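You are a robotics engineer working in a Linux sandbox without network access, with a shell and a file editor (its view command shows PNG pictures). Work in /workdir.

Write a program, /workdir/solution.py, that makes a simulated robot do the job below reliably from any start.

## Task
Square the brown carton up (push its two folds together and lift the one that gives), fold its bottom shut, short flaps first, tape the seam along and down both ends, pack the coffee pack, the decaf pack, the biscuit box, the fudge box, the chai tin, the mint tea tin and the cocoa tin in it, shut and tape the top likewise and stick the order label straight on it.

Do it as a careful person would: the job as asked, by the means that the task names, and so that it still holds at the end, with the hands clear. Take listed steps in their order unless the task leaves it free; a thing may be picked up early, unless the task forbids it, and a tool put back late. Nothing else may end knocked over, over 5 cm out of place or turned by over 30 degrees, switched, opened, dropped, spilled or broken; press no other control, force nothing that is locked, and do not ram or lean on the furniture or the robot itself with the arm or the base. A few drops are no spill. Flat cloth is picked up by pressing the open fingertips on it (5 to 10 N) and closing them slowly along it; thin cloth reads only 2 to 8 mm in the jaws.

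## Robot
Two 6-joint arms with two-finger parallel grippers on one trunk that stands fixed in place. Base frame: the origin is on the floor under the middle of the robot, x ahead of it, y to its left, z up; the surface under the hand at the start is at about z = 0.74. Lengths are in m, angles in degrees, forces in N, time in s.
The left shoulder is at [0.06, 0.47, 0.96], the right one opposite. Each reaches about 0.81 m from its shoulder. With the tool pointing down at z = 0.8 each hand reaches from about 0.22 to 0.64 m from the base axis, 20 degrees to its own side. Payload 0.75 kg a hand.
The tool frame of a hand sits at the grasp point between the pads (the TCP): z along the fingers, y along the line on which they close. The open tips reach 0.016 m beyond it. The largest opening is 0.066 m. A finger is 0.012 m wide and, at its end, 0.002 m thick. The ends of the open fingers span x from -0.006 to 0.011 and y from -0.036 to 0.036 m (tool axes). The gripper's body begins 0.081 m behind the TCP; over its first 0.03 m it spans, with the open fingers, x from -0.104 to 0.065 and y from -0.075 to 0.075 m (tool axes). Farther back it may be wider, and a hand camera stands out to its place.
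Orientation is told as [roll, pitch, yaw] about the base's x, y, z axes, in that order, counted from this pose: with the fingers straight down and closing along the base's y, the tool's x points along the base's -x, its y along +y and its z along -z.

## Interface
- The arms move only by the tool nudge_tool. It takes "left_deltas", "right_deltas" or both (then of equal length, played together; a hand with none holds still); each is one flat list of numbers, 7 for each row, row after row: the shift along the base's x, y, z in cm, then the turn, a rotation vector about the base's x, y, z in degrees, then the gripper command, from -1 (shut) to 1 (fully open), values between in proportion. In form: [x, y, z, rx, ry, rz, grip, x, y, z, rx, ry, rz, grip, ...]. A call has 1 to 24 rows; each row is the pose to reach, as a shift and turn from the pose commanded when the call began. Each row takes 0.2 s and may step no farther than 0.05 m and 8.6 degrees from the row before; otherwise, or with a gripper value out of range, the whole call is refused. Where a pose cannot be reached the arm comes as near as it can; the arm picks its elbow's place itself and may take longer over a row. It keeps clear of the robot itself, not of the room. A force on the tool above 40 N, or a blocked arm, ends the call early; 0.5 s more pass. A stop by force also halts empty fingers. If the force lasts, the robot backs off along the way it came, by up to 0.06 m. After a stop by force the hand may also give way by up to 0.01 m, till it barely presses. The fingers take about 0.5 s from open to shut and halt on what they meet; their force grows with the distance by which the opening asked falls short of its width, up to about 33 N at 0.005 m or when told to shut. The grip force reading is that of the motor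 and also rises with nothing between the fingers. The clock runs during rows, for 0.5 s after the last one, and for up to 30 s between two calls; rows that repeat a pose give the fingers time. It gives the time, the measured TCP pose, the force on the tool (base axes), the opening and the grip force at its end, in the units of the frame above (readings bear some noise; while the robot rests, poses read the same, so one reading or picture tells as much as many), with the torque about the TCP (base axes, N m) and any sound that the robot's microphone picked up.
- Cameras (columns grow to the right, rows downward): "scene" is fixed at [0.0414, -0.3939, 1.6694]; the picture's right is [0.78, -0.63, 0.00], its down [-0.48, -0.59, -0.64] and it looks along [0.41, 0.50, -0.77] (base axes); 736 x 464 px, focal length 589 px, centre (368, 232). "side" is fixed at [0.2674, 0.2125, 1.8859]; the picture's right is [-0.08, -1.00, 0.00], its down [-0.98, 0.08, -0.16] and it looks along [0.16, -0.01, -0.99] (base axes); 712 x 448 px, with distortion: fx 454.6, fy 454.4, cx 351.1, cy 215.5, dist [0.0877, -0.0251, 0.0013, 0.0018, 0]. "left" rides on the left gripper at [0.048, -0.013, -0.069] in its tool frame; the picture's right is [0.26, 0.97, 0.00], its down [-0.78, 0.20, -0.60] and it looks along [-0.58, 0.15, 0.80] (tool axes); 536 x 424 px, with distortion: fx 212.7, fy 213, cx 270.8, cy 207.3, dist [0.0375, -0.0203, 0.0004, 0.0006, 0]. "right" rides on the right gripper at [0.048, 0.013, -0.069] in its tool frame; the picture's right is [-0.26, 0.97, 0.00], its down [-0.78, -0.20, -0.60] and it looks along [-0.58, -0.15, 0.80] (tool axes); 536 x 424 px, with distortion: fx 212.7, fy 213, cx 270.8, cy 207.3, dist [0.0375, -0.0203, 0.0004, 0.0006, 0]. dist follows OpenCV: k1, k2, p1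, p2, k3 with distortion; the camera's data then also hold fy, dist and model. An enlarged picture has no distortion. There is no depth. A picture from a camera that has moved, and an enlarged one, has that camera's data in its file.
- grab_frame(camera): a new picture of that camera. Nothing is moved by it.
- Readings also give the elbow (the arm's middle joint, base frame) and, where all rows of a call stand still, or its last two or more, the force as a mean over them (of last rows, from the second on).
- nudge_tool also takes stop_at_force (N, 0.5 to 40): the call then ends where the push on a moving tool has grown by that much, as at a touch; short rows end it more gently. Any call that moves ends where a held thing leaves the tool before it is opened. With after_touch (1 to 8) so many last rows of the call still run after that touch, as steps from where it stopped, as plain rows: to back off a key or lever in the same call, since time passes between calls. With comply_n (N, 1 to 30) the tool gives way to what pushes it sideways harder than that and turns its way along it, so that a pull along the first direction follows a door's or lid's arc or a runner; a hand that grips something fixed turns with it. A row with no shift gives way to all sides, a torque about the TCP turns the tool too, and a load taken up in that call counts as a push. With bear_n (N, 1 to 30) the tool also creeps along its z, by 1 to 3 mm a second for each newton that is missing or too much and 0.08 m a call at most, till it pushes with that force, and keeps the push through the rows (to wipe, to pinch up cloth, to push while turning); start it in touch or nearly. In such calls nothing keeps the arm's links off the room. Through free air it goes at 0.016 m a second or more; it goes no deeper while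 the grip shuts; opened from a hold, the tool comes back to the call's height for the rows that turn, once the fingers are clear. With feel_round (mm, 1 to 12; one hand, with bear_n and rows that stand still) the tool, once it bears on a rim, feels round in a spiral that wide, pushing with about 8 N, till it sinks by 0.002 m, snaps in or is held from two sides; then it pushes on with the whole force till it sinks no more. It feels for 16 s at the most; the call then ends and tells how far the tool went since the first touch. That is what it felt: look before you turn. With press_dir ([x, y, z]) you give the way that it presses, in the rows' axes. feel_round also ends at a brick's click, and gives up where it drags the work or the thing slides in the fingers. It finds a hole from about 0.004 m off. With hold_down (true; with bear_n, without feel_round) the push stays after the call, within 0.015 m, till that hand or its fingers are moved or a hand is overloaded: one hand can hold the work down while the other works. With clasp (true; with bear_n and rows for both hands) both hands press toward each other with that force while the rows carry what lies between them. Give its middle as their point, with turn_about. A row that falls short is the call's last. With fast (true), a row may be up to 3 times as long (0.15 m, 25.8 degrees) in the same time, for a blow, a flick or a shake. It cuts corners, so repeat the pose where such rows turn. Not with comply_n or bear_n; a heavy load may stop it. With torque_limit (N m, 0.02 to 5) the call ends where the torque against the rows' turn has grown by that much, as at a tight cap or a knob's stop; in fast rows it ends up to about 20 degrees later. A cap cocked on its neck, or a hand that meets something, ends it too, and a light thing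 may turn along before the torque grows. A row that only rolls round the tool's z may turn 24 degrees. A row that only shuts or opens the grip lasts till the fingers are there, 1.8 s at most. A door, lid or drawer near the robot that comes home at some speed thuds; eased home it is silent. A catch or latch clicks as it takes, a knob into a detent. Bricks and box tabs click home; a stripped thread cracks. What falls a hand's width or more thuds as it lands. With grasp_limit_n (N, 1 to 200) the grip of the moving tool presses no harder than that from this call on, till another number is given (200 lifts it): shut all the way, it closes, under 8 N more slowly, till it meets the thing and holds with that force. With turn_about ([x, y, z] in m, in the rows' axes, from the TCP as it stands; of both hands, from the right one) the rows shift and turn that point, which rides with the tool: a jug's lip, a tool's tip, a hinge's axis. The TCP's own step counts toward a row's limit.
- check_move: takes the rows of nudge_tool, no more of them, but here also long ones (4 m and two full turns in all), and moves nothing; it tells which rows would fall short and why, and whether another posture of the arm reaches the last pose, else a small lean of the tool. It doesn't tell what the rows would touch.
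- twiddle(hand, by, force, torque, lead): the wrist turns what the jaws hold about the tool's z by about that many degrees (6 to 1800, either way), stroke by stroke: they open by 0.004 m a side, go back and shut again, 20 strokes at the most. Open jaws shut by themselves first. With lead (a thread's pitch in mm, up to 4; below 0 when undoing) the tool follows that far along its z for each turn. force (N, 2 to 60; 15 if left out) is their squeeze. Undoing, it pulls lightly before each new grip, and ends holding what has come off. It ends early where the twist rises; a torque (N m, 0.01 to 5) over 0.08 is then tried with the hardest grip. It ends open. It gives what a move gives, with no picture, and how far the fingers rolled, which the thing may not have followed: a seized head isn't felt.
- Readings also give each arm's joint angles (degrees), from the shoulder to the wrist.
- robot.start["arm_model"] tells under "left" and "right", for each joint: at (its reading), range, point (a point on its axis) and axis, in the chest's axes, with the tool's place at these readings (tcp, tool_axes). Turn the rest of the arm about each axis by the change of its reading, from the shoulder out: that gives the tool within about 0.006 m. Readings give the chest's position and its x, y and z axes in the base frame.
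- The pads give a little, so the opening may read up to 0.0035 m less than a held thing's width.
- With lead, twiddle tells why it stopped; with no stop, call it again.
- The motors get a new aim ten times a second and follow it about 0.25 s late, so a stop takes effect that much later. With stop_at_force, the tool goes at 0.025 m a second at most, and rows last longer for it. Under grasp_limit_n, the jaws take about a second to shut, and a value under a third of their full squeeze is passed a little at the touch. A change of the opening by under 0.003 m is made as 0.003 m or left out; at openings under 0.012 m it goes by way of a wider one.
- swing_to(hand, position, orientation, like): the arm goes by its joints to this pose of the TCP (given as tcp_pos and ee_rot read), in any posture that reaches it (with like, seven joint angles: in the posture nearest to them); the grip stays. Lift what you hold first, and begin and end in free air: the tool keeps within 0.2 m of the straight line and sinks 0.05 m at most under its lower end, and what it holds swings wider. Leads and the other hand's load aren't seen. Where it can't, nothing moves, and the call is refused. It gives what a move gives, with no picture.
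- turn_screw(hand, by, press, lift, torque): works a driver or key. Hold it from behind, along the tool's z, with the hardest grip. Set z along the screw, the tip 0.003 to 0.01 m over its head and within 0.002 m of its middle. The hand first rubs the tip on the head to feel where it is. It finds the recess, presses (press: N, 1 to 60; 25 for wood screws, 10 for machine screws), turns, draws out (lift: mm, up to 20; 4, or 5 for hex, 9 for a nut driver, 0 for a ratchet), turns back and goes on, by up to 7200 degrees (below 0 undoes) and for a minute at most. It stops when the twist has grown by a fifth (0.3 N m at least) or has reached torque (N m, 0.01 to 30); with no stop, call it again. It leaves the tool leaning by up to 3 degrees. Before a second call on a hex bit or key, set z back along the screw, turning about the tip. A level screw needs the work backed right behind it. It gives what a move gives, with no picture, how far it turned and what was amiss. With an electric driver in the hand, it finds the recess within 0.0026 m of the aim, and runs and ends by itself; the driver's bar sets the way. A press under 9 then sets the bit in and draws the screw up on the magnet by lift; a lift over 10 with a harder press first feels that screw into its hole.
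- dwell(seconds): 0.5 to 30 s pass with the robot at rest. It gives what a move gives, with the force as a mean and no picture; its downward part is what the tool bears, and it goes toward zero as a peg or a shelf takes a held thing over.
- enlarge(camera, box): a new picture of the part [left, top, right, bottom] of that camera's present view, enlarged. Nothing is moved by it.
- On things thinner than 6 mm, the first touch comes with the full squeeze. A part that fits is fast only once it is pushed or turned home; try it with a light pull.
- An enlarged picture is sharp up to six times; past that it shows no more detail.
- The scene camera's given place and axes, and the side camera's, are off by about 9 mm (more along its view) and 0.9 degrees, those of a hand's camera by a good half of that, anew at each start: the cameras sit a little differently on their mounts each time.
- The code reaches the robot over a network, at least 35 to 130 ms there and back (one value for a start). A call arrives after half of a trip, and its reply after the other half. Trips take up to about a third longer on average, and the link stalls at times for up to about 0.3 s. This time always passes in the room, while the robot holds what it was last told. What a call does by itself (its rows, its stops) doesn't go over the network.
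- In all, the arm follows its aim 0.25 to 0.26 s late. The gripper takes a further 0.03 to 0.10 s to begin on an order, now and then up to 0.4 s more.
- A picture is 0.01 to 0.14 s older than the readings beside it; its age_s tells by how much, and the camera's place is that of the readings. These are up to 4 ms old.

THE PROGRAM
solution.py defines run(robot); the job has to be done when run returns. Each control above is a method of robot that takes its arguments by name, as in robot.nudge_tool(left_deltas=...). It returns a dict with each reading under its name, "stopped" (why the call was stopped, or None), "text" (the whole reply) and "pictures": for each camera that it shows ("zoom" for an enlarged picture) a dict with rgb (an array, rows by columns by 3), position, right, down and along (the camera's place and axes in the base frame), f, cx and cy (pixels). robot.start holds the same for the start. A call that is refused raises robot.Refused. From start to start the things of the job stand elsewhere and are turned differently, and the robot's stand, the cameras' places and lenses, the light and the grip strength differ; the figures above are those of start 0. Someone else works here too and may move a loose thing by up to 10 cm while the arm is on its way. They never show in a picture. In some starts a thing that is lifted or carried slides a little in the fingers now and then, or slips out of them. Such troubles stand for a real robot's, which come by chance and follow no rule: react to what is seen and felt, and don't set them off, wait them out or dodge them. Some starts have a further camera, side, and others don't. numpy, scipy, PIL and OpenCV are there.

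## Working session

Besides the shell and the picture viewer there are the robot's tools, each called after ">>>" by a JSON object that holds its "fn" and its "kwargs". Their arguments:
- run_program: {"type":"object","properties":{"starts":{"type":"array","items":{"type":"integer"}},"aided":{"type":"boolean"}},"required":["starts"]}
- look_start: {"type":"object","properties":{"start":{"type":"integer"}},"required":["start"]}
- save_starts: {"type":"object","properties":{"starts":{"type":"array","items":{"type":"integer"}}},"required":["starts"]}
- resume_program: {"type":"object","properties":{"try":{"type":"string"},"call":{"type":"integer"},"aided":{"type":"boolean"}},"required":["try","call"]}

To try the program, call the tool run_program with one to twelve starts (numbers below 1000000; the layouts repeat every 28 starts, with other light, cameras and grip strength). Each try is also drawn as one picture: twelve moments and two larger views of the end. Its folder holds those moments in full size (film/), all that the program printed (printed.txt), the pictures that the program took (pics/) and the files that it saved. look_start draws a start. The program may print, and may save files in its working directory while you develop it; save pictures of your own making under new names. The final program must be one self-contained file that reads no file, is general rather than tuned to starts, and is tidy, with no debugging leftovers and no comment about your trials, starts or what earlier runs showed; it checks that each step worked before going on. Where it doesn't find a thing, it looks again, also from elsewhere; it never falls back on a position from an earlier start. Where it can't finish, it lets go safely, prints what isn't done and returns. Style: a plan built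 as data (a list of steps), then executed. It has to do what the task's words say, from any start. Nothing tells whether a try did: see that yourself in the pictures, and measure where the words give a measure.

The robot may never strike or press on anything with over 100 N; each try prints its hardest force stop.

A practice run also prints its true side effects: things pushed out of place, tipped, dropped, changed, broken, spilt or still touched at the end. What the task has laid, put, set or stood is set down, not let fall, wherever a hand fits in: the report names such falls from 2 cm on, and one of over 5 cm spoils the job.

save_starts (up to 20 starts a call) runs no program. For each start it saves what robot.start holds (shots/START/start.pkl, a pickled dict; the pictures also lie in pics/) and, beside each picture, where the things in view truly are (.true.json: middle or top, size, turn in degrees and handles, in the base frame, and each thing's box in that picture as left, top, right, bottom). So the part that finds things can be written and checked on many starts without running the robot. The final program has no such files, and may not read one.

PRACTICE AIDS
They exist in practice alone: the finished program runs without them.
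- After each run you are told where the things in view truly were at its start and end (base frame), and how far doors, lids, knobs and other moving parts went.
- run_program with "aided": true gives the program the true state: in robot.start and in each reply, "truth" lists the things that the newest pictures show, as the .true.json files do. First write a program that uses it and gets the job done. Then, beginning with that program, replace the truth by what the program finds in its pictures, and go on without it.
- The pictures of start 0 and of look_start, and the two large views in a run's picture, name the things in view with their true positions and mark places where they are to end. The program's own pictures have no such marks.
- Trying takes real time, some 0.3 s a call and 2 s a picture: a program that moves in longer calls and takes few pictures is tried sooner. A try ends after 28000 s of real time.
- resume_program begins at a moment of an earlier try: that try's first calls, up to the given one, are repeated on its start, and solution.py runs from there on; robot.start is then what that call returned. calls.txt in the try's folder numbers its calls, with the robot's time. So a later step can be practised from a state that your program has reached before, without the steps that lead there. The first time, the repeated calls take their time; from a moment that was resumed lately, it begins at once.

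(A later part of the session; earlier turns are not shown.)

```bash
cd /workdir; cat src/core.py src/rig.py
```

```text
import math
from itertools import product
import numpy as np
import cv2
from scipy.spatial.transform import Rotation
from scipy.spatial import ConvexHull

# ---------------------------------------------------------------- geometry

X, Y, Z = np.eye(3)
DOWN = np.diag([-1.0, 1.0, -1.0])


def vec(*a):
    return np.array(a, float)


def unit(v):
    v = np.asarray(v, float)
    return v / np.linalg.norm(v)


def norm(v):
    return float(np.linalg.norm(v))


def from_turn(v):
    """The rotation of a rotation vector in degrees."""
    return cv2.Rodrigues(np.radians(v))[0]


def rot(axis, deg):
    return from_turn(unit(axis) * deg)


def turn_of(R):
    """The rotation vector of a rotation, in degrees."""
    return np.degrees(Rotation.from_matrix(R).as_rotvec())


def heading(deg):
    return vec(math.cos(math.radians(deg)), math.sin(math.radians(deg)), 0.0)


def wrap(deg, period=360.0):
    return (deg + period / 2) % period - period / 2


class Pose:
    """A rigid transform: a point and three axes (the columns of R)."""

    def __init__(self, p=(0, 0, 0), R=None):
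        self.p = np.array(p, float)
        self.R = np.eye(3) if R is None else np.array(R, float)

    def __matmul__(self, other):
        if isinstance(other, Pose):
            return Pose(self.p + self.R @ other.p, self.R @ other.R)
        return np.asarray(other, float) @ self.R.T + self.p

    def inv(self):
        return Pose(-self.R.T @ self.p, self.R.T)

    def shifted(self, d):
        return Pose(self.p + d, self.R)

    def back(self, distance):
        return self.shifted(-distance * self.R[:, 2])

    def turned(self, axis, deg, about=None):
        about = self.p if about is None else about
        Q = rot(axis, deg)
        return Pose(about + Q @ (self.p - about), Q @ self.R)

    def toward(self, other, t):
        return Pose(self.p + t * (other.p - self.p), from_turn(t * turn_of(other.R @ self.R.T)) @ self.R)

    def gap(self, other):
        return norm(other.p - self.p), norm(turn_of(other.R @ self.R.T))

    def is_near(self, other, distance, angle):
        return bool(np.all(np.array(self.gap(other)) < (distance, angle)))


def tool_axes(along, closing):
    """Tool axes with the fingers along one direction, closing as near as can be along another."""
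    z = unit(along)
    y = unit(closing - z * np.dot(closing, z))
    return np.column_stack([np.cross(y, z), y, z])


def lean(tilt, toward):
    """A direction tilted from straight down toward a heading."""
    return heading(toward) * math.sin(math.radians(tilt)) - Z * math.cos(math.radians(tilt))


def fingertip(point, axes, off=0.0):
    """The tool pose that has a fingertip, so far off the middle along the closing line, at a point."""
    return Pose(point - axes @ vec(0.0025, off, 0.016), axes)


def jaws(width):
    """The gripper command for an opening."""
    return float(np.clip(width / 0.033 - 1, -1, 1))


# ---------------------------------------------------------------- arms

UPPER_ARM, UPPER_BEND, FOREARM, HAND = 0.3059, 11.31, 0.300, 0.200
JOINT_DRAG = vec(0.13, 0.62, 0.40, 0.28, 0.18, 0.22)  # degrees by which friction holds each joint back
JOINT_STIFFNESS = vec(1.25, 5.5, 4.8, 1.0, 2.1, 0.8)  # N m for each degree
MOST_GIVE = 7.0  # degrees; a joint that lags more counts as blocked
# the corners of the hand's rail, its two cameras and its motor, in tool axes
HAND_HULL = np.array([[x, y, z] for x in (-0.02, 0.02) for y in (-0.075, -0.04, 0.04, 0.075) for z in (-0.081, -0.111)]
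                     + [[0.065, y, z] for y in (-0.025, 0.025) for z in (-0.06, -0.095)]
                     + [[x, y, z] for x in (-0.104, -0.065) for y in (-0.025, 0.025) for z in (-0.095, -0.145)]
                     + [[x, y, z] for x in (-0.035, 0.035) for y in (-0.035, 0.035) for z in (-0.14, -0.19, -0.235)])
# balls (x, y, z, radius) that cover one finger, counted from its pad, and the rest of the hand, in tool axes
FINGER_BALLS = np.array([[0.0025, 0.001, 0.011, 0.006], [0.002, 0.006, -0.012, 0.010], [0, 0.011, -0.036, 0.014], [0, 0.015, -0.06, 0.019]])
HAND_BALLS = np.array([[0, y, -0.098, 0.026] for y in (-0.055, -0.02, 0.02, 0.055)]
                      + [[0.045, 0, -0.078, 0.028], [-0.082, 0, -0.12, 0.035], [-0.045, 0, -0.11, 0.02],
                         [0, 0, -0.14, 0.042], [0, 0, -0.19, 0.045], [0, 0, -0.22, 0.048]])
BEAM_FRONT, BEAM_TOP = 0.16, 0.85  # the beam that carries the arms
JOINT_RANGE = np.array([[-175, 175], [-104, 70], [2, 178], [-175, 175], [-105, 126], [-175, 175]], float)


class Arm:
    """One arm: its kinematics, its last reading and the pose that it is told to hold."""

    def __init__(self, name, start):
        self.name = name
        self.side = 1.0 if name == "left" else -1.0
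        self.shoulder = np.array(start["arm_model"][name]["point"][1]) + start["chest position"]
        self.offsets, self.lens = np.zeros(6), Pose()
        self.grey = self.clear = self.tips = None
        self.read(start)
        self.aim, self.sent = self.pose, self.told
        self.sag, self.sense, self.load = np.zeros(6), np.zeros(6), np.zeros(3)
        self.grip = 1.0 if self.opening > 0.06 else -1.0
        self.carry()

    def carry(self, thing=None, in_hand=None):
        """Notes what the hand holds and its pose in tool axes, and so its shape, its weight and the point that it pushes with."""
        self.holds, self.in_hand = thing, in_hand
        if thing:
            self.carried = np.column_stack([in_hand @ thing.balls[:, :3], thing.balls[:, 3]])
            self.weight, self.centre, self.contact = thing.weight, in_hand @ thing.centre, in_hand @ thing.contact
        else:
            self.carried, self.weight, self.centre, self.contact = np.zeros((0, 4)), 0.0, np.zeros(3), np.zeros(3)

    def read(self, reply):
        get = lambda key: reply[self.name + "_" + key]
        self.told = Pose(get("tcp_pos"), Rotation.from_euler("xyz", get("ee_rot"), degrees=True).as_matrix() @ DOWN)
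        self.joints = np.delete(np.array(get("joint angles"), float), 2)
        self.pose = self.correction(self.joints) @ self.told
        self.force = np.array(get("force"), float)
        self.torque = np.array(get("ft_torque"), float)
        self.opening = get("opening")

    def correction(self, q):
        """What the joints' offsets do to the tool's pose in this posture."""
        return self.chain(q + self.offsets)[2] @ self.chain(q)[2].inv()

    def posture(self, pose, near):
        """The joint readings, nearest to the given ones, at which the tool truly has this pose."""
        q = min(self.postures(pose)[0], key=lambda q: np.abs(wrap(q - near)).sum())
        return q - self.offsets

    def give(self, q, force):
        """By how much the joints give way when the tool pushes with a force and bears what it carries."""
        if not (force.any() or self.weight):
            return np.zeros(6)
        work = lambda tool: (tool @ self.contact) @ force + (tool @ self.centre)[2] * self.weight
        at = work(self.chain(q)[2])
        give = vec(*[work(self.chain(q + step)[2]) - at for step in np.degrees(1e-4) * np.eye(6)]) / 1e-4 / JOINT_STIFFNESS
        return give * MOST_GIVE / max(MOST_GIVE, np.abs(give).max())

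    def order(self, pose, force, before):
        """The pose to command, so that the tool truly gets to this one and pushes there with a force, and its posture."""
        q = self.posture(pose, before)
        self.sense = np.clip(self.sense + wrap(q - before) / 0.1, -1, 1)
        lead = self.chain(q + JOINT_DRAG * self.sense + self.give(q, force))[2] @ self.chain(q + self.offsets)[2].inv()
        order = lead @ pose
        return Pose(order.p + self.sag[:3], from_turn(self.sag[3:]) @ order.R), q

    def learn_sag(self):
        """Takes what a free move fell short by as the arm's sag."""
        miss = np.r_[self.aim.p - self.pose.p, turn_of(self.aim.R @ self.pose.R.T)]
        most = vec(0.012, 0.012, 0.03, 6, 6, 6)
        self.sag = np.clip(self.sag + 0.8 * miss, -most, most)

    def felt(self):
        """The force on the point of contact, from the joints' torques less their friction and the weight carried."""
        q = self.joints + self.offsets
        tool = self.chain(q)[2]
        moved = [self.chain(q + step)[2] for step in np.degrees(1e-4) * np.eye(6)]
        rates = lambda point: np.array([other @ point - tool @ point for other in moved]) / 1e-4
        spins = np.radians([turn_of(other.R @ tool.R.T) for other in moved]) / 1e-4
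        friction = JOINT_DRAG * JOINT_STIFFNESS
        torques = rates(np.zeros(3)) @ self.force + spins @ self.torque + rates(self.centre)[:, 2] * self.weight + friction * self.sense
        trust = 1 / (friction * (1 - 0.7 * np.abs(self.sense)))
        return np.linalg.lstsq(np.vstack([rates(self.contact) * trust[:, None], np.eye(3) / 10]), np.r_[torques * trust, 0, 0, 0], rcond=None)[0]

    def slack(self, pose):
        """How many degrees (or thrice as many millimetres) the arm has to spare at this pose; below 0 it can't take it."""
        (q, _), span = self.postures(pose)
        hull = pose @ HAND_HULL
        beam = np.maximum(hull[:, 0] - BEAM_FRONT, hull[:, 2] - BEAM_TOP).min()
        return min((q - JOINT_RANGE[:, 0]).min(), (JOINT_RANGE[:, 1] - q).min(), q[4] - 8,
                   (UPPER_ARM + FOREARM - 0.003 - span) / 0.003, beam / 0.003)

    def chain(self, q):
        """The elbow, the wrist and the tool pose at these joint angles."""
        base = rot(Z, -self.side * q[0])
        elbow = self.shoulder + base @ rot(Y, q[1] + UPPER_BEND) @ Z * UPPER_ARM
        fore = base @ rot(Y, q[1] + q[2])
        wrist = elbow + fore @ Z * FOREARM
        R = fore @ rot(Z, -self.side * q[3]) @ rot(Y, q[4]) @ rot(Z, -self.side * q[5])
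        return elbow, wrist, Pose(wrist + R @ Z * HAND, R)

    def balls(self, q, opening, laden=True):
        """Balls that cover the arm at these joint angles, and what it carries."""
        elbow, wrist, tool = self.chain(q)
        finger = FINGER_BALLS + vec(0, opening / 2, 0, 0)
        hand = np.vstack([finger, finger * vec(1, -1, 1, 1), HAND_BALLS] + [self.carried] * laden)
        share = np.linspace(0.2, 1, 5)[:, None]
        links = np.vstack([self.shoulder + share * (elbow - self.shoulder), wrist + share * (elbow - wrist)])
        return np.vstack([tool @ hand[:, :3], links]), np.r_[hand[:, 3], np.full(len(links), 0.045)]

    def postures(self, pose):
        """The two sets of joint angles (elbow up) that give a tool pose, and how far the wrist is stretched out."""
        w = pose.p - pose.R[:, 2] * HAND - self.shoulder
        span = norm(w)
        d = min(max(span, 0.05), UPPER_ARM + FOREARM - 1e-6)
        yaw = math.degrees(math.atan2(w[1], w[0]))
        lean = math.degrees(math.atan2(math.hypot(w[0], w[1]), w[2]))
        inner = math.degrees(math.acos((UPPER_ARM ** 2 + d * d - FOREARM ** 2) / (2 * UPPER_ARM * d)))
        bend = math.degrees(math.acos((d * d - UPPER_ARM ** 2 - FOREARM ** 2) / (2 * UPPER_ARM * FOREARM)))
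        q1, q2 = lean - inner - UPPER_BEND, bend + UPPER_BEND
        M = (rot(Z, yaw) @ rot(Y, q1 + q2)).T @ pose.R
        b = math.degrees(math.acos(min(1.0, max(-1.0, M[2, 2]))))
        a = math.degrees(math.atan2(M[1, 2], M[0, 2]))
        c = math.degrees(math.atan2(M[2, 1], -M[2, 0]))
        s = -self.side
        return [vec(s * yaw, q1, q2, wrap(s * a), b, wrap(s * c)),
                vec(s * yaw, q1, q2, wrap(s * a + 180), -b, wrap(s * c + 180))], span
# ---------------------------------------------------------------- moving

ROW_TIME, MOST_ROWS, ROW_LIMIT = 0.2, 24, vec(0.049, 8.5)
JOINT_SWEEP = vec(1, 1, 1, 0.6, 0.6, 0.55)  # how much each joint moves the hand, by comparison
EASY_RANGE = np.array([[-90, 110], [-60, 62], [50, 160], [-165, 165], [15, 118], [-168, 168]], float)


class Failed(Exception):
    """A step can't be done."""


class Rig:
    """Moves the two arms along paths of absolute poses."""

    def __init__(self, robot, obstacles):
        self.robot, self.obstacles = robot, obstacles
        self.left, self.right = Arm("left", robot.start), Arm("right", robot.start)
        self.arms = [self.left, self.right]
        self.reply, self.sounds = robot.start, []

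    def take(self, reply):
        """Takes in the readings and sounds of a reply; fails if the call was cut short."""
        self.reply = reply
        self.sounds += [sound for line in reply["text"].splitlines() if line.startswith("heard:") for sound in line[6:].replace(",", " ").split()]
        for arm in self.arms:
            arm.read(reply)
        stopped = reply.get("stopped") or ("a pose was out of reach" if "out of reach" in reply["text"] else None)
        if stopped:
            for arm in self.arms:
                arm.aim, arm.sent, arm.sense, arm.load = arm.pose, arm.told, np.zeros(6), np.zeros(3)
            raise Failed(stopped)

    def other(self, arm):
        return self.arms[arm is self.left]

    def wait(self, seconds):
        self.take(self.robot.dwell(seconds=seconds))

    def play(self, rows, touching=(), **options):
        """Plays {arm: [(pose, grip, force), ...]}, all of one length."""
        orders = {}
        for arm, own in rows.items():
            q, orders[arm] = arm.posture(arm.aim if arm in touching else arm.pose, arm.joints), [arm.sent]
            for pose, _, force in own:
                order, q = arm.order(pose, force, q)
                orders[arm].append(order)
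        steps = []
        for k in range(len(own)):
            n = math.ceil(max((np.array(o[k].gap(o[k + 1])) / ROW_LIMIT).max() for o in orders.values()) + 1e-9)
            steps += [(k, (i + 1) / n) for i in range(n)]
        size = math.ceil(len(steps) / math.ceil(len(steps) / MOST_ROWS))
        for first in range(0, len(steps), size):
            args = dict(options)
            for arm, own in rows.items():
                numbers = args[arm.name + "_deltas"] = []
                for k, share in steps[first:first + size]:
                    order = orders[arm][k].toward(orders[arm][k + 1], share)
                    numbers += map(float, [*(100 * (order.p - arm.sent.p)), *turn_of(order.R @ arm.sent.R.T), own[k][1]])
                arm.sent, (arm.aim, arm.grip, arm.load) = order, own[k]
            self.take(self.robot.nudge_tool(**args))
        for arm in rows:
            if arm not in touching:
                arm.learn_sag()

    def follow(self, paths, speed=0.2, spin=40.0, grips=None, loads=None, hold=0, **options):
        """Moves arms in step through {arm: [pose, ...]}, at so many m/s and degrees/s at most.

        `grips` and `loads` give an arm's gripper command and the force with which it is to push, for all of its poses or for each.
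        """
        rows = {arm: [] for arm in paths}
        legs = max(len(p) for p in paths.values())
        filled = lambda first, rest: [first] + list(rest) + [rest[-1]] * (legs - len(rest))
        way = {arm: filled(arm.aim, p) for arm, p in paths.items()}
        load = {arm: filled(arm.load, np.atleast_2d((loads or {}).get(arm, np.zeros(3)))) for arm in paths}
        for k in range(legs):
            gaps = np.array([[*way[arm][k].gap(way[arm][k + 1]), norm(load[arm][k + 1] - load[arm][k])] for arm in paths])
            n = max(1, math.ceil((gaps / vec(speed, spin, 15.0)).max() / ROW_TIME - 1e-6))
            for arm in paths:
                grip = np.broadcast_to((grips or {}).get(arm, arm.grip), legs)[k]
                rows[arm] += [(way[arm][k].toward(way[arm][k + 1], t), grip, (1 - t) * load[arm][k] + t * load[arm][k + 1])
                              for t in np.arange(1, n + 1) / n]
        for r in rows.values():
            r += [r[-1]] * hold
        self.play(rows, **options)

    def move(self, arm, *poses, grip=None, load=None, **options):
        self.follow({arm: poses}, grips={} if grip is None else {arm: grip}, loads={} if load is None else {arm: load}, **options)

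    def push(self, arm, *poses, speed=0.05, **options):
        """A move in touch with something."""
        self.move(arm, *poses, speed=speed, touching=[arm], **options)

    def settle(self, *arms, within=0.0015):
        """Trims free arms onto their aims."""
        for _ in range(3):
            off = [arm for arm in arms if norm(arm.aim.p - arm.pose.p) > within]
            if off:
                self.follow({arm: [arm.aim] for arm in off})

    def grip(self, arm, width, hold=3, **options):
        """Opens or shuts the jaws where they are; gives the opening that they reach."""
        self.push(arm, arm.aim, grip=jaws(width), load=arm.load, hold=hold, **options)
        return arm.opening

    def clearance(self, arm, opening, blocks=None):
        """A function that gives the free room round an arm at some joint angles, or at a pose.

        That is for the bare arm among some blocks, or else for the arm and its load among all there is.
        """
        other = self.other(arm)
        others, radii = (np.zeros((0, 3)), np.zeros(0)) if blocks else other.balls(other.joints + other.offsets, other.opening)
        at, axes, half = (np.array(part) for part in zip(*[(pose.p, pose.R, np.array(size) / 2) for pose, size in blocks or self.obstacles()]))

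        def room(q):
            points, own = arm.balls(arm.postures(q)[0][0] if isinstance(q, Pose) else q, opening, not blocks)
            beyond = np.abs((points - at[:, None]) @ axes) - half[:, None]
            apart = np.linalg.norm(np.maximum(beyond, 0), axis=2) + np.minimum(beyond.max(2), 0)
            between = np.linalg.norm(points - others[:, None], axis=2) - radii[:, None] - 0.01
            return (np.vstack([apart, between]) - own).min()
        return room

    def route(self, arm, pose, opening, margin=0.025):
        """Joint angles along a free way to a pose, straight in the joint angles but for a detour or two; nothing if there is none."""
        room = self.clearance(arm, opening)
        first, last = arm.posture(arm.aim, arm.joints) + arm.offsets, arm.postures(pose)[0][0]
        ends = [(q, room(q) - 0.002) for q in (first, last)]
        steps = lambda a, b, size: np.linspace(a, b, 1 + math.ceil(np.abs((b - a) * JOINT_SWEEP).max() / size + 1e-6))[1:]
        needed = lambda q: min(margin, *[spare + 0.0008 * max(0, np.abs((q - end) * JOINT_SWEEP).max() - 3) for end, spare in ends])
        free = lambda a, b: all(room(q) > needed(q) for size in (12, 2.5) for q in steps(a, b, size))
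        length = lambda way: np.linalg.norm(np.diff(way, axis=0) * JOINT_SWEEP, axis=1).sum()
        dice = np.random.default_rng(0)
        detour = lambda t, spread: np.clip(first + t * (last - first) + dice.normal(0, spread, 6) * vec(1, 1, 1, 1.3, 1.3, 2), *EASY_RANGE.T)
        ways = [[first, last]] + sorted(([first, detour(dice.random(), dice.uniform(5, 30)), last] for _ in range(300)), key=length)
        ways += sorted(([first, detour(0.1, 20), detour(0.9, 20), last] for _ in range(600)), key=length)
        for way in ways:
            if all(room(q) > margin for q in way[1:-1]) and all(free(a, b) for a, b in zip(way, way[1:])):
                return np.vstack([first] + [steps(a, b, 1) for a, b in zip(way, way[1:])])
        return None

    def travel(self, paths, grip=None, speed=0.22, spin=40.0):
        """Takes arms clear of everything to the first poses of {arm: [pose, ...]}, and straight on through the others."""
        opening = lambda arm: max(arm.opening, 0.033 * (1 + (-1 if grip is None else grip)))
        ways = {arm: self.route(arm, path[0], opening(arm)) for arm, path in paths.items()}
        blocked = [arm for arm in ways if ways[arm] is None]
        if len(blocked) == len(ways):
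            raise Failed("the %s hand has no free way" % blocked[0].name)
        ways = {arm: paced(arm, way, 0.9 * ROW_TIME * vec(speed, spin)) for arm, way in ways.items() if arm not in blocked}
        if blocked or (len(ways) == 2 and meet(ways)):
            for arm in sorted(paths, key=lambda arm: arm in blocked):
                self.travel({arm: paths[arm]}, grip, speed, spin)
        else:
            self.follow({arm: [arm.chain(q)[2] for q in way[:-1]] + list(paths[arm]) for arm, way in ways.items()},
                        speed, spin, {} if grip is None else dict.fromkeys(ways, grip))

    def vantage(self, arm, target, eyes):
        """The handiest pose that has an arm's camera look at a target from one of some places, the first ones by choice."""
        room, options = self.clearance(arm, 0.066), []
        for rank, eye in enumerate(eyes):
            for roll in range(0, 360, 20):
                axes = tool_axes(target - eye, heading(roll)) @ rot(Y, 12)
                pose = Pose(eye - axes @ vec(0.048, -0.013 * arm.side, -0.069), axes)
                q, slack = arm.postures(pose)[0][0], arm.slack(pose)
                if slack > 3:
                    options.append((25 * rank + norm((q - arm.joints) * JOINT_SWEEP) / 2 - 2 * min(slack, 15), pose))
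        for _, pose in sorted(options, key=lambda option: option[0]):
            if room(pose) > 0.03:
                return pose
        return None

    def look(self, arm):
        view = View(self.robot.grab_frame(camera=arm.name)["pictures"][arm.name], arm)
        if arm.grey is not None:
            view.balance(arm.grey)
            view.clear = arm.clear
        return view


def gap_to(blocks, points):
    """How near some points come to some blocks."""
    return min(np.linalg.norm(np.maximum(np.abs(pose.inv() @ np.array(points)) - np.array(size) / 2, 0), axis=1).min() for pose, size in blocks)


def paced(arm, way, most):
    """Thins out the joint angles of a way, so that each step moves and turns the tool by about so much."""
    poses = [arm.chain(q)[2] for q in way]
    sizes = np.maximum([(np.array(a.gap(b)) / most).max() for a, b in zip(poses, poses[1:])], np.abs(np.diff(way, axis=0)).max(1) / 12)
    done = np.r_[0, np.cumsum(sizes)]
    return np.column_stack([np.interp(np.linspace(0, done[-1], math.ceil(done[-1] + 1e-6) + 1)[1:], done, joint) for joint in way.T])


def meet(ways):
    """Whether two arms come near each other when they go their ways in step."""
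    for k in range(max(map(len, ways.values()))):
        (a, ra), (b, rb) = (arm.balls(way[min(k, len(way) - 1)], 0.066) for arm, way in ways.items())
        if (np.linalg.norm(a[:, None] - b, axis=2) - ra[:, None] - rb).min() < 0.03:
            return True
    return False
```

```bash
cd /workdir; cat src/job.py src/plan.py src/calib.py
```

```text
# ---------------------------------------------------------------- the job: looking

# pairs of places from which the two hands look round: x, y, z and turns about x, y, z from pointing down
SURVEY = [((0.36, 0.39, 0.91, -40, -5, 90), (0.51, -0.01, 0.95, 35, -30, 75)),
          ((0.46, 0.13, 1.11, -50, -30, 90), (0.47, -0.44, 0.92, 35, 5, 90)),
          ((0.40, 0.12, 0.94, 15, -30, 60), (0.30, -0.41, 0.94, 25, -20, 90)),
          ((0.43, 0.22, 0.90, -50, 20, 0), (0.49, -0.41, 0.91, 45, -10, 0)),
          ((0.44, 0.16, 0.90, 0, -10, -90), (0.45, -0.25, 1.00, 45, -25, -90)),
          ((0.30, 0.24, 0.92, -20, -30, -90), (0.33, -0.36, 1.03, 0, -15, 0)),
          ((0.36, 0.32, 0.90, -40, -20, -15), (0.45, -0.03, 0.92, 40, 5, 30)),
          ((0.36, 0.35, 1.03, 0, -10, 0), (0.35, -0.02, 0.99, 5, -25, 30))]
# the table, the beam that carries the arms, and what stands at the table's back
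ROOM = [(Pose((0.5, 0, TABLE - 0.1)), (1.2, 2.4, 0.2)), (Pose((0, 0, 0.7)), (0.3, 1.2, 0.28)), (Pose((0.86, 0.1, 0.87)), (0.2, 0.7, 0.26))]
UNSEEN = (Pose((0.5, 0, TABLE)), (0.6, 1.6, 0.16))  # what may stand on the table before it has been looked over
SPOT = vec(0.39, -0.05)  # where both hands reach all round the carton


class Eyes:
    """Keeps track of where the things are."""

    def __init__(self, robot):
        self.rig = Rig(robot, self.obstacles)
        self.arms = self.left, self.right = self.rig.arms
        self.carton, self.gun, self.label = Carton(), tape_gun(), order_label()
        self.goods = {item.name: item for item in goods()}
        self.things = [self.gun, self.label, *self.goods.values()]
        self.gun_home = self.held = self.holding = None
        self.attempt, self.extra, self.veer = 0, 0.0, 0.0

    def obstacles(self, *but):
        if self.carton.pose is None:
            return ROOM + [UNSEEN]
        return ROOM + [block for thing in [self.carton] + self.things if thing not in but for block in thing.bulk()]

    def lookalikes(self):
        """The outlines of the things on the table that may show in the colour of card."""
        return [thing.pose @ outline for thing, outline in
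                [(self.gun, drum(0.062, 0.055, (0.036, 0.0085, 0))), (self.gun, block((0.09, 0.08, 0.055), (0.115, -0.025, 0)))]
                + [(item, block(item.size + 0.008)) for item in self.goods.values()] if thing.pose and thing.on_table]

    def look_round(self):
        views = []
        for pair in SURVEY:
            poses = [Pose(p[:3], rot(X, p[3]) @ rot(Y, p[4]) @ rot(Z, p[5]) @ DOWN) for p in pair]
            self.rig.travel({arm: [pose, pose] for arm, pose in zip(self.arms, poses)}, grip=1)
            views += [self.rig.look(arm) for arm in self.arms]
        return views

    def survey(self):
        """Looks the table over, finds the things and learns the arms' and cameras' errors from them."""
        views, flat = self.look_round(), flat_carton()
        for arm in self.arms:
            study_hand(arm, [view for view in views if view.arm is arm])
        calibrate(self.arms, views, self.gun, flat, list(self.goods.values()))
        for arm in self.arms:
            arm.read(self.rig.reply)
            arm.aim = arm.pose
        if flat.pose is None:
            raise Failed("the carton isn't found")
        flat.arrange(vec(*flat.state[:2], wrap(flat.state[2], 180)))
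        self.carton.arrange(np.r_[(flat.pose @ (Y * WIDTH / 2))[:2], flat.state[2], FLAT, np.zeros(8)])
        for thing in self.things:
            if thing.pose is None:
                self.pick_out(thing, views, BENCH)
        for thing in self.things:
            if thing.pose is None:
                self.find(thing)
        self.gun_home = self.gun.state

    def are_found(self):
        return self.gun_home is not None

    def pick_out(self, thing, views, area):
        """Searches an area for a thing; leaves it where it was thought to be unless it is found."""
        known = thing.state, thing.pose
        others = [other for other in self.things if other is not thing and other.pose and other.on_table]
        avoid = [(other.pose @ other.foot, other.size[1] / 2 + 0.012) for other in others]
        if self.carton.pose and not self.carton.lying and thing in self.things:
            avoid += [(self.carton.pose @ (x * X), 0.1) for x in (-0.04, 0.04)]
        place, fit = search(views, thing, area, avoid)
        if fit > 0.45:
            thing.arrange(place)
            if refine(views, thing) > 0.45:
                return True
        thing.state, thing.pose = known
        return False

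    def confirm(self, thing, views):
        """Updates a thing's place from fresh pictures; false if they don't show it thereabouts."""
        known = thing.state
        if thing is self.carton:
            sigma = np.r_[0.02, 0.02, 6, np.zeros(9)]
            stays = match(views, thing, sigma, self.lookalikes()) > 0.8 and np.all(np.abs(thing.state - known) <= sigma * 0.7)
            thing.arrange(known)
            return stays
        if refine(views, thing) > 0.7:
            return True
        thing.arrange(known)
        return self.pick_out(thing, views, around(known, 0.13))

    def seek(self, thing):
        """Looks for a thing where it was, from several sides, and then all over the table; gives whether it is found."""
        if thing.pose:
            target = thing.pose @ (Z * thing.size[2])
            for arm in sorted(self.arms, key=lambda arm: norm(arm.shoulder - target)):
                for swing in (0, 50, -50):
                    toward = rot(Z, swing) @ unit((arm.shoulder - target) * vec(1, 1, 0))
                    pose = self.rig.vantage(arm, target, [target + out * toward + up * Z for out, up in ((0.08, 0.25), (0.18, 0.25), (0.2, 0.35))])
                    if pose:
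                        self.rig.travel({arm: [pose, pose]}, grip=1)
                        if self.pick_out(thing, [self.rig.look(arm)], around(thing.state, 0.15)):
                            return True
        return self.pick_out(thing, self.look_over(), BENCH)

    def find(self, thing):
        if thing is self.carton:
            self.watch()
        elif not self.seek(thing):
            raise Failed("the %s isn't found" % thing.name)

    def look_over(self):
        """Pictures of the whole table from high up."""
        views = []
        for arm in self.arms:
            for x, y in ((0.6, 0.05), (0.3, 0.05), (0.33, 0.5), (0.6, 0.45)):
                target = vec(x, y * arm.side, TABLE)
                pose = self.rig.vantage(arm, target, [vec(0.6 * x + 0.12, (0.5 * y + 0.17) * arm.side, z) for z in (1.16, 1.1, 1.2)])
                if pose:
                    self.rig.travel({arm: [pose, pose]}, grip=1)
                    views.append(self.rig.look(arm))
        return views

    def stand_back(self, *arms, forward=0.0):
        """Takes hands to where they are out of the way and see the carton."""
        target, poses = self.carton.pose.p + 0.02 * Z, {}
        for arm in arms:
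            eyes = [vec(target[0] + x + forward, target[1] + y * arm.side, z) for x, y, z in
                    ((-0.04, 0.3, 1.14), (-0.04, 0.3, 1.08), (-0.06, 0.24, 1.16), (-0.1, 0.36, 1.1), (0, 0.36, 1.05))]
            poses[arm] = [self.rig.vantage(arm, target, eyes)] * 2
            if poses[arm][0] is None:
                raise Failed("the %s hand can't see the carton" % arm.name)
        self.rig.travel(poses, grip=1)

    def watch(self, *arms):
        """Looks at the carton and fits its place and its folds; gives the pictures."""
        carton, arms, views = self.carton, arms or self.arms, []
        known = carton.state
        sigma = np.r_[0.04, 0.04, 12, 30 if carton.lying else 3, np.zeros(4), np.full(4, 0 if carton.lying else 20)]
        for forward in (0, 0.14, -0.1):
            self.stand_back(*arms, forward=forward)
            views += [self.rig.look(arm) for arm in arms]
            for turn in (0, 35, -35, 70, -70):
                carton.arrange(known + turn * (np.arange(12) == 2))
                if match(views, carton, sigma, self.lookalikes()) > 0.85 and refine(views, carton, sigma / 4) > 0.6:
                    return views
            carton.arrange(known)
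            views = views[-len(arms):]
        raise Failed("the carton isn't as it should be")

    def stays(self, thing, paths):
        """Takes open hands along {arm: [pose, ...]} as long as a look from each pose shows a thing where it was."""
        first = thing.pose
        for poses in zip(*paths.values()):
            self.rig.travel({arm: [pose] for arm, pose in zip(paths, poses)}, grip=1)
            self.rig.settle(*paths, within=0.003)
            for _ in range(3):
                last = thing.pose
                if not self.confirm(thing, [self.rig.look(arm) for arm in paths]):
                    self.find(thing)
                    return False
                if last.is_near(thing.pose, 0.004, 3):
                    break
            if not first.is_near(thing.pose, 0.015, 8):
                return False
        return True

    def approach(self, thing, plan):
        """Brings the hands to where they begin on a thing; `plan` gives their paths and whatever else it has chosen, which is handed on."""
        for _ in range(5):
            paths, choice = plan()
            if self.stays(thing, paths):
                return choice
        raise Failed("the %s doesn't stay put" % thing.name)

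    def set_down(self, arm, pose, opening, speed=0.05):
        """Lowers what a hand holds onto what is to bear it, and opens the jaws so far."""
        thing, arm.weight = arm.holds, 0.0
        self.rig.push(arm, pose, speed=speed, hold=1)
        thing.on_table = True
        arm.carry()
        self.rig.grip(arm, opening, hold=2)


def best_of(options, what):
    """The choice with the highest score among (score, choice); a score of None rules it out."""
    options = [option for option in options if option[0] is not None]
    if not options:
        raise Failed("there is no way to " + what)
    return max(options, key=lambda option: option[0])[1]


def ease(arm, poses, room=None, enough=10.0):
    """How much an arm has to spare at the tightest of some poses, up to enough; None if it can't take them all."""
    spare = enough
    for pose in poses:
        spare = min(spare, arm.slack(pose))
        if spare < 1:
            return None
    if np.abs(np.diff([arm.postures(pose)[0][0] for pose in poses], axis=0)).max(initial=0) > 140:
        return None
    if room:
        spare = min(spare, min(room(pose) for pose in poses) / 0.001 + 1)
    return spare if spare >= 1 else None


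def less(score, cost):
    return None if score is None else score - cost
# ---------------------------------------------------------------- the plan


class Job(Labeller):
    def let_go(self):
        """Draws the hands back from whatever they are at, and sets down what they still hold."""
        rig = self.rig
        for arm in self.arms:
            if arm.holds and arm.holds is not self.label and rig.grip(arm, 0, hold=9) < 0.01:
                arm.holds.on_table = True
                arm.carry()
            if not arm.holds:
                rig.grip(arm, max(0.04, arm.opening), grasp_limit_n=200)
            room, pose = rig.clearance(arm, arm.opening), arm.aim
            ways = [[pose.back(0.05).shifted(0.03 * Z)], [pose.shifted(0.06 * Z)], [pose.back(0.04)], [pose.shifted(0.1 * Z), pose.shifted(0.2 * Z)]]
            way = max((way for way in ways if ease(arm, way)), default=[pose],
                      key=lambda way: min(room(way[-1]), 0.02) + min(room(pose.toward(way[0], 0.5)), 0.01))
            rig.move(arm, *way, speed=0.1)
        for arm in self.arms:
            if arm.holds in self.goods.values():
                self.put_aside(arm)
        if not self.gun.on_table:
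            self.put_gun()

    def recover(self):
        self.let_go()
        if self.carton.pose:
            self.watch()


SHUT_AND_TAPE = [(Job.fold_long,), (Job.take_gun,), (Job.tape,), (Job.put_gun,)]
# stages: what is to be done, the steps that do it, and the check that tells whether it is
PLAN = [
    ("find the things", [(Job.survey,)], (Job.are_found,)),
    ("make room for the carton", [(Job.make_room,)], (Job.has_room,)),
    ("square the carton up", [(Job.square,)], (Job.is_square,)),
    ("stand it up", [(Job.stand_up,)], (Job.is_standing,)),
    ("fold the bottom's short flaps", [(Job.shift, 90, 0.02), (Job.fold_short, 150, (45, 0))], (Job.are_folded, SHORT, 70)),
    ("shut and tape the bottom", [(Job.shift, -18, 0.02), *SHUT_AND_TAPE], (Job.is_taped,)),
    ("turn the carton over", [(Job.turn_over,)], (Job.is_open_side_up,)),
    *[("pack the " + name, [(Job.watch,), (Job.shift, PACKING_YAW, 0.003), (Job.pack, name)], (Job.is_packed, name)) for name in SLOTS],
    ("fold the top's short flaps", [(Job.watch,), (Job.shift, -68, 0.003), (Job.fold_short, 122, (32, 8))], (Job.are_folded, SHORT, 55)),
    ("fold a long flap over them", [(Job.trap_short,)], (Job.are_folded, LONG[:1], 25)),
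    ("shut and tape the top", [(Job.shift, -18, 0.003), *SHUT_AND_TAPE], (Job.is_taped,)),
    ("stick the label on", [(Job.take_label,), (Job.stick_label,)], (Job.is_labelled,)),
]
TRIES = 4


def do_stage(job, name, steps, check):
    """Does a stage's steps till its check is passed; after a mishap, the check tells whether they are still needed."""
    call = lambda step, *arguments: step(job, *arguments)
    for job.attempt in range(TRIES):
        try:
            if job.attempt:
                job.recover()
                if call(*check):
                    return True
            for step in steps:
                call(*step)
            if call(*check):
                return True
            print("%s: it didn't work" % name)
        except (Failed, job.rig.robot.Refused) as trouble:
            print("%s: %s" % (name, trouble))
    return False


def run(robot):
    job = Job(robot)
    for done, stage in enumerate(PLAN):
        if not do_stage(job, *stage):
            print("Not done: " + "; ".join(name for name, _, _ in PLAN[done:]))
            try:
                job.let_go()
            except (Failed, robot.Refused) as trouble:
                print("letting go: %s" % trouble)
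            return
    print("Done.")
# ---------------------------------------------------------------- calibration

BENCH = ((0.2, -0.7), (0.8, 0.8))  # the part of the table that the arms can work on
FINGERTIPS = np.array([[0.0085, -0.0328, 0.016], [0.0085, 0.0328, 0.016]])
ARM_SIGMA = np.r_[np.full(6, 3.0), np.full(3, 0.005), np.full(3, 0.4)]


def around(at, radius):
    return (at[0] - radius, at[1] - radius), (at[0] + radius, at[1] + radius)


def study_hand(arm, views):
    """Learns a hand camera's colour balance and where it sees the open fingers."""
    arm.grey = np.median(np.vstack([view.grey() for view in views]), 0)
    bright = np.sort([view.rgb.max(2) for view in views], 0)[-2] / arm.grey.mean()
    dark = cv2.resize(np.float32(bright), None, fx=4, fy=4, interpolation=cv2.INTER_CUBIC) < 0.65
    outlines = sorted(cv2.findContours(np.uint8(dark), cv2.RETR_EXTERNAL, cv2.CHAIN_APPROX_NONE)[0], key=len)[-2:]
    outlines = sorted(((c[:, 0] + 0.5) / 4 for c in outlines), key=lambda c: c[:, 0].mean())
    arm.tips = views[0].sights([c[np.argmax(c @ vec(0.55 * inward + 0.25 * arm.side, -1))] for c, inward in zip(outlines, (1, -1))])
    arm.clear = cv2.dilate(np.uint8(cv2.GaussianBlur(bright, (3, 3), 0) < 0.55), np.ones((3, 3))) == 0
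    for view in views:
        view.balance(arm.grey)
        view.clear = arm.clear


def tip_misses(view):
    seen = (view.arm.lens @ view.in_hand).inv() @ FINGERTIPS
    return view.K[0, 0] * (seen[:, :2] / seen[:, 2:] - view.arm.tips[:, :2] / view.arm.tips[:, 2:]).ravel()


def adjust(arms, views, things, misses, soft, tips=0.7):
    """Fits both arms' joint offsets, their cameras' seats and the things' places to what was seen."""
    own = [next(view for view in views if view.arm is arm) for arm in arms]

    def all_misses(x):
        for arm, numbers in zip(arms, x[:24].reshape(2, 12)):
            arm.offsets, arm.lens = numbers[:6], Pose(numbers[6:9], from_turn(numbers[9:]))
        for view in views:
            view.place()
        for thing, place in zip(things, x[24:].reshape(-1, 3)):
            thing.arrange(place)
        return np.concatenate([misses()] + [tip_misses(view) * soft / tips for view in own] * 4)

    x = np.concatenate([np.r_[arm.offsets, arm.lens.p, turn_of(arm.lens.R)] for arm in arms] + [thing.state for thing in things])
    sigma = np.r_[ARM_SIGMA, ARM_SIGMA, np.tile([0.05, 0.05, 10], len(things))]
    return solve(all_misses, x, sigma, soft, likely=np.r_[np.zeros(24), x[24:]])[1]


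def keep_clear_of(things):
    """Circles on the table that the things fill."""
    return [(thing.pose @ vec(*foot), max(size[:2]) / 2 + 0.03) for thing in things for _, size, foot in thing.blocks]


def spot(views, thing, avoid):
    """Where most single views find a thing, with each view's own finding; nothing if none does."""
    finds = [(view, *search([view], thing, BENCH, avoid, 0.008)) for view in views]
    finds = [find for find in finds if find[2] > 0.45]
    if not finds:
        return []
    near = lambda find: [other for other in finds if norm(other[1][:2] - find[1][:2]) < 0.08]
    finds = near(max(finds, key=lambda find: sum(fit - 0.4 for _, _, fit in near(find)) + find[2]))
    thing.arrange(max(finds, key=lambda find: find[2])[1])
    return finds


def calibrate(arms, views, gun, carton, items):
    """Finds the things and the arms' errors together; gives the things that it found."""
    sightings = {gun: spot(views, gun, [])}
    taken = keep_clear_of([gun] if gun.pose else [])
    sightings.update({thing: spot(views, thing, taken) for thing in [carton] + items if thing.blocks[0][0] is not BLACK})
    middle = lambda thing: vec(0, 0, thing.blocks[0][2][2] + thing.blocks[0][1][2] / 2)
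    marks = [(view, thing, view.project(vec(*place[:2], TABLE) + middle(thing))[0])
             for thing, finds in sightings.items() for view, place, _ in finds]
    things = [thing for thing, finds in sightings.items() if finds]
    for soft in (10, 3):
        adjust(arms, views, things, lambda: np.concatenate([v.project(t.pose @ middle(t))[0] - px for v, t, px in marks]), soft)
    for thing in things:
        thing.arrange(search(views, thing, around(thing.state, 0.04))[0])
    for reach, soft in ((9, 3.0), (5, 1.2), (3, 0.6)):
        traces = [(view, thing, trace(view, thing, reach)[0]) for view in views for thing in things]
        traces = [t for t in traces if len(t[2]) > 2]
        misses = adjust(arms, views, things, lambda: np.concatenate([off_edge(*t) for t in traces]), soft)
    return misses
```

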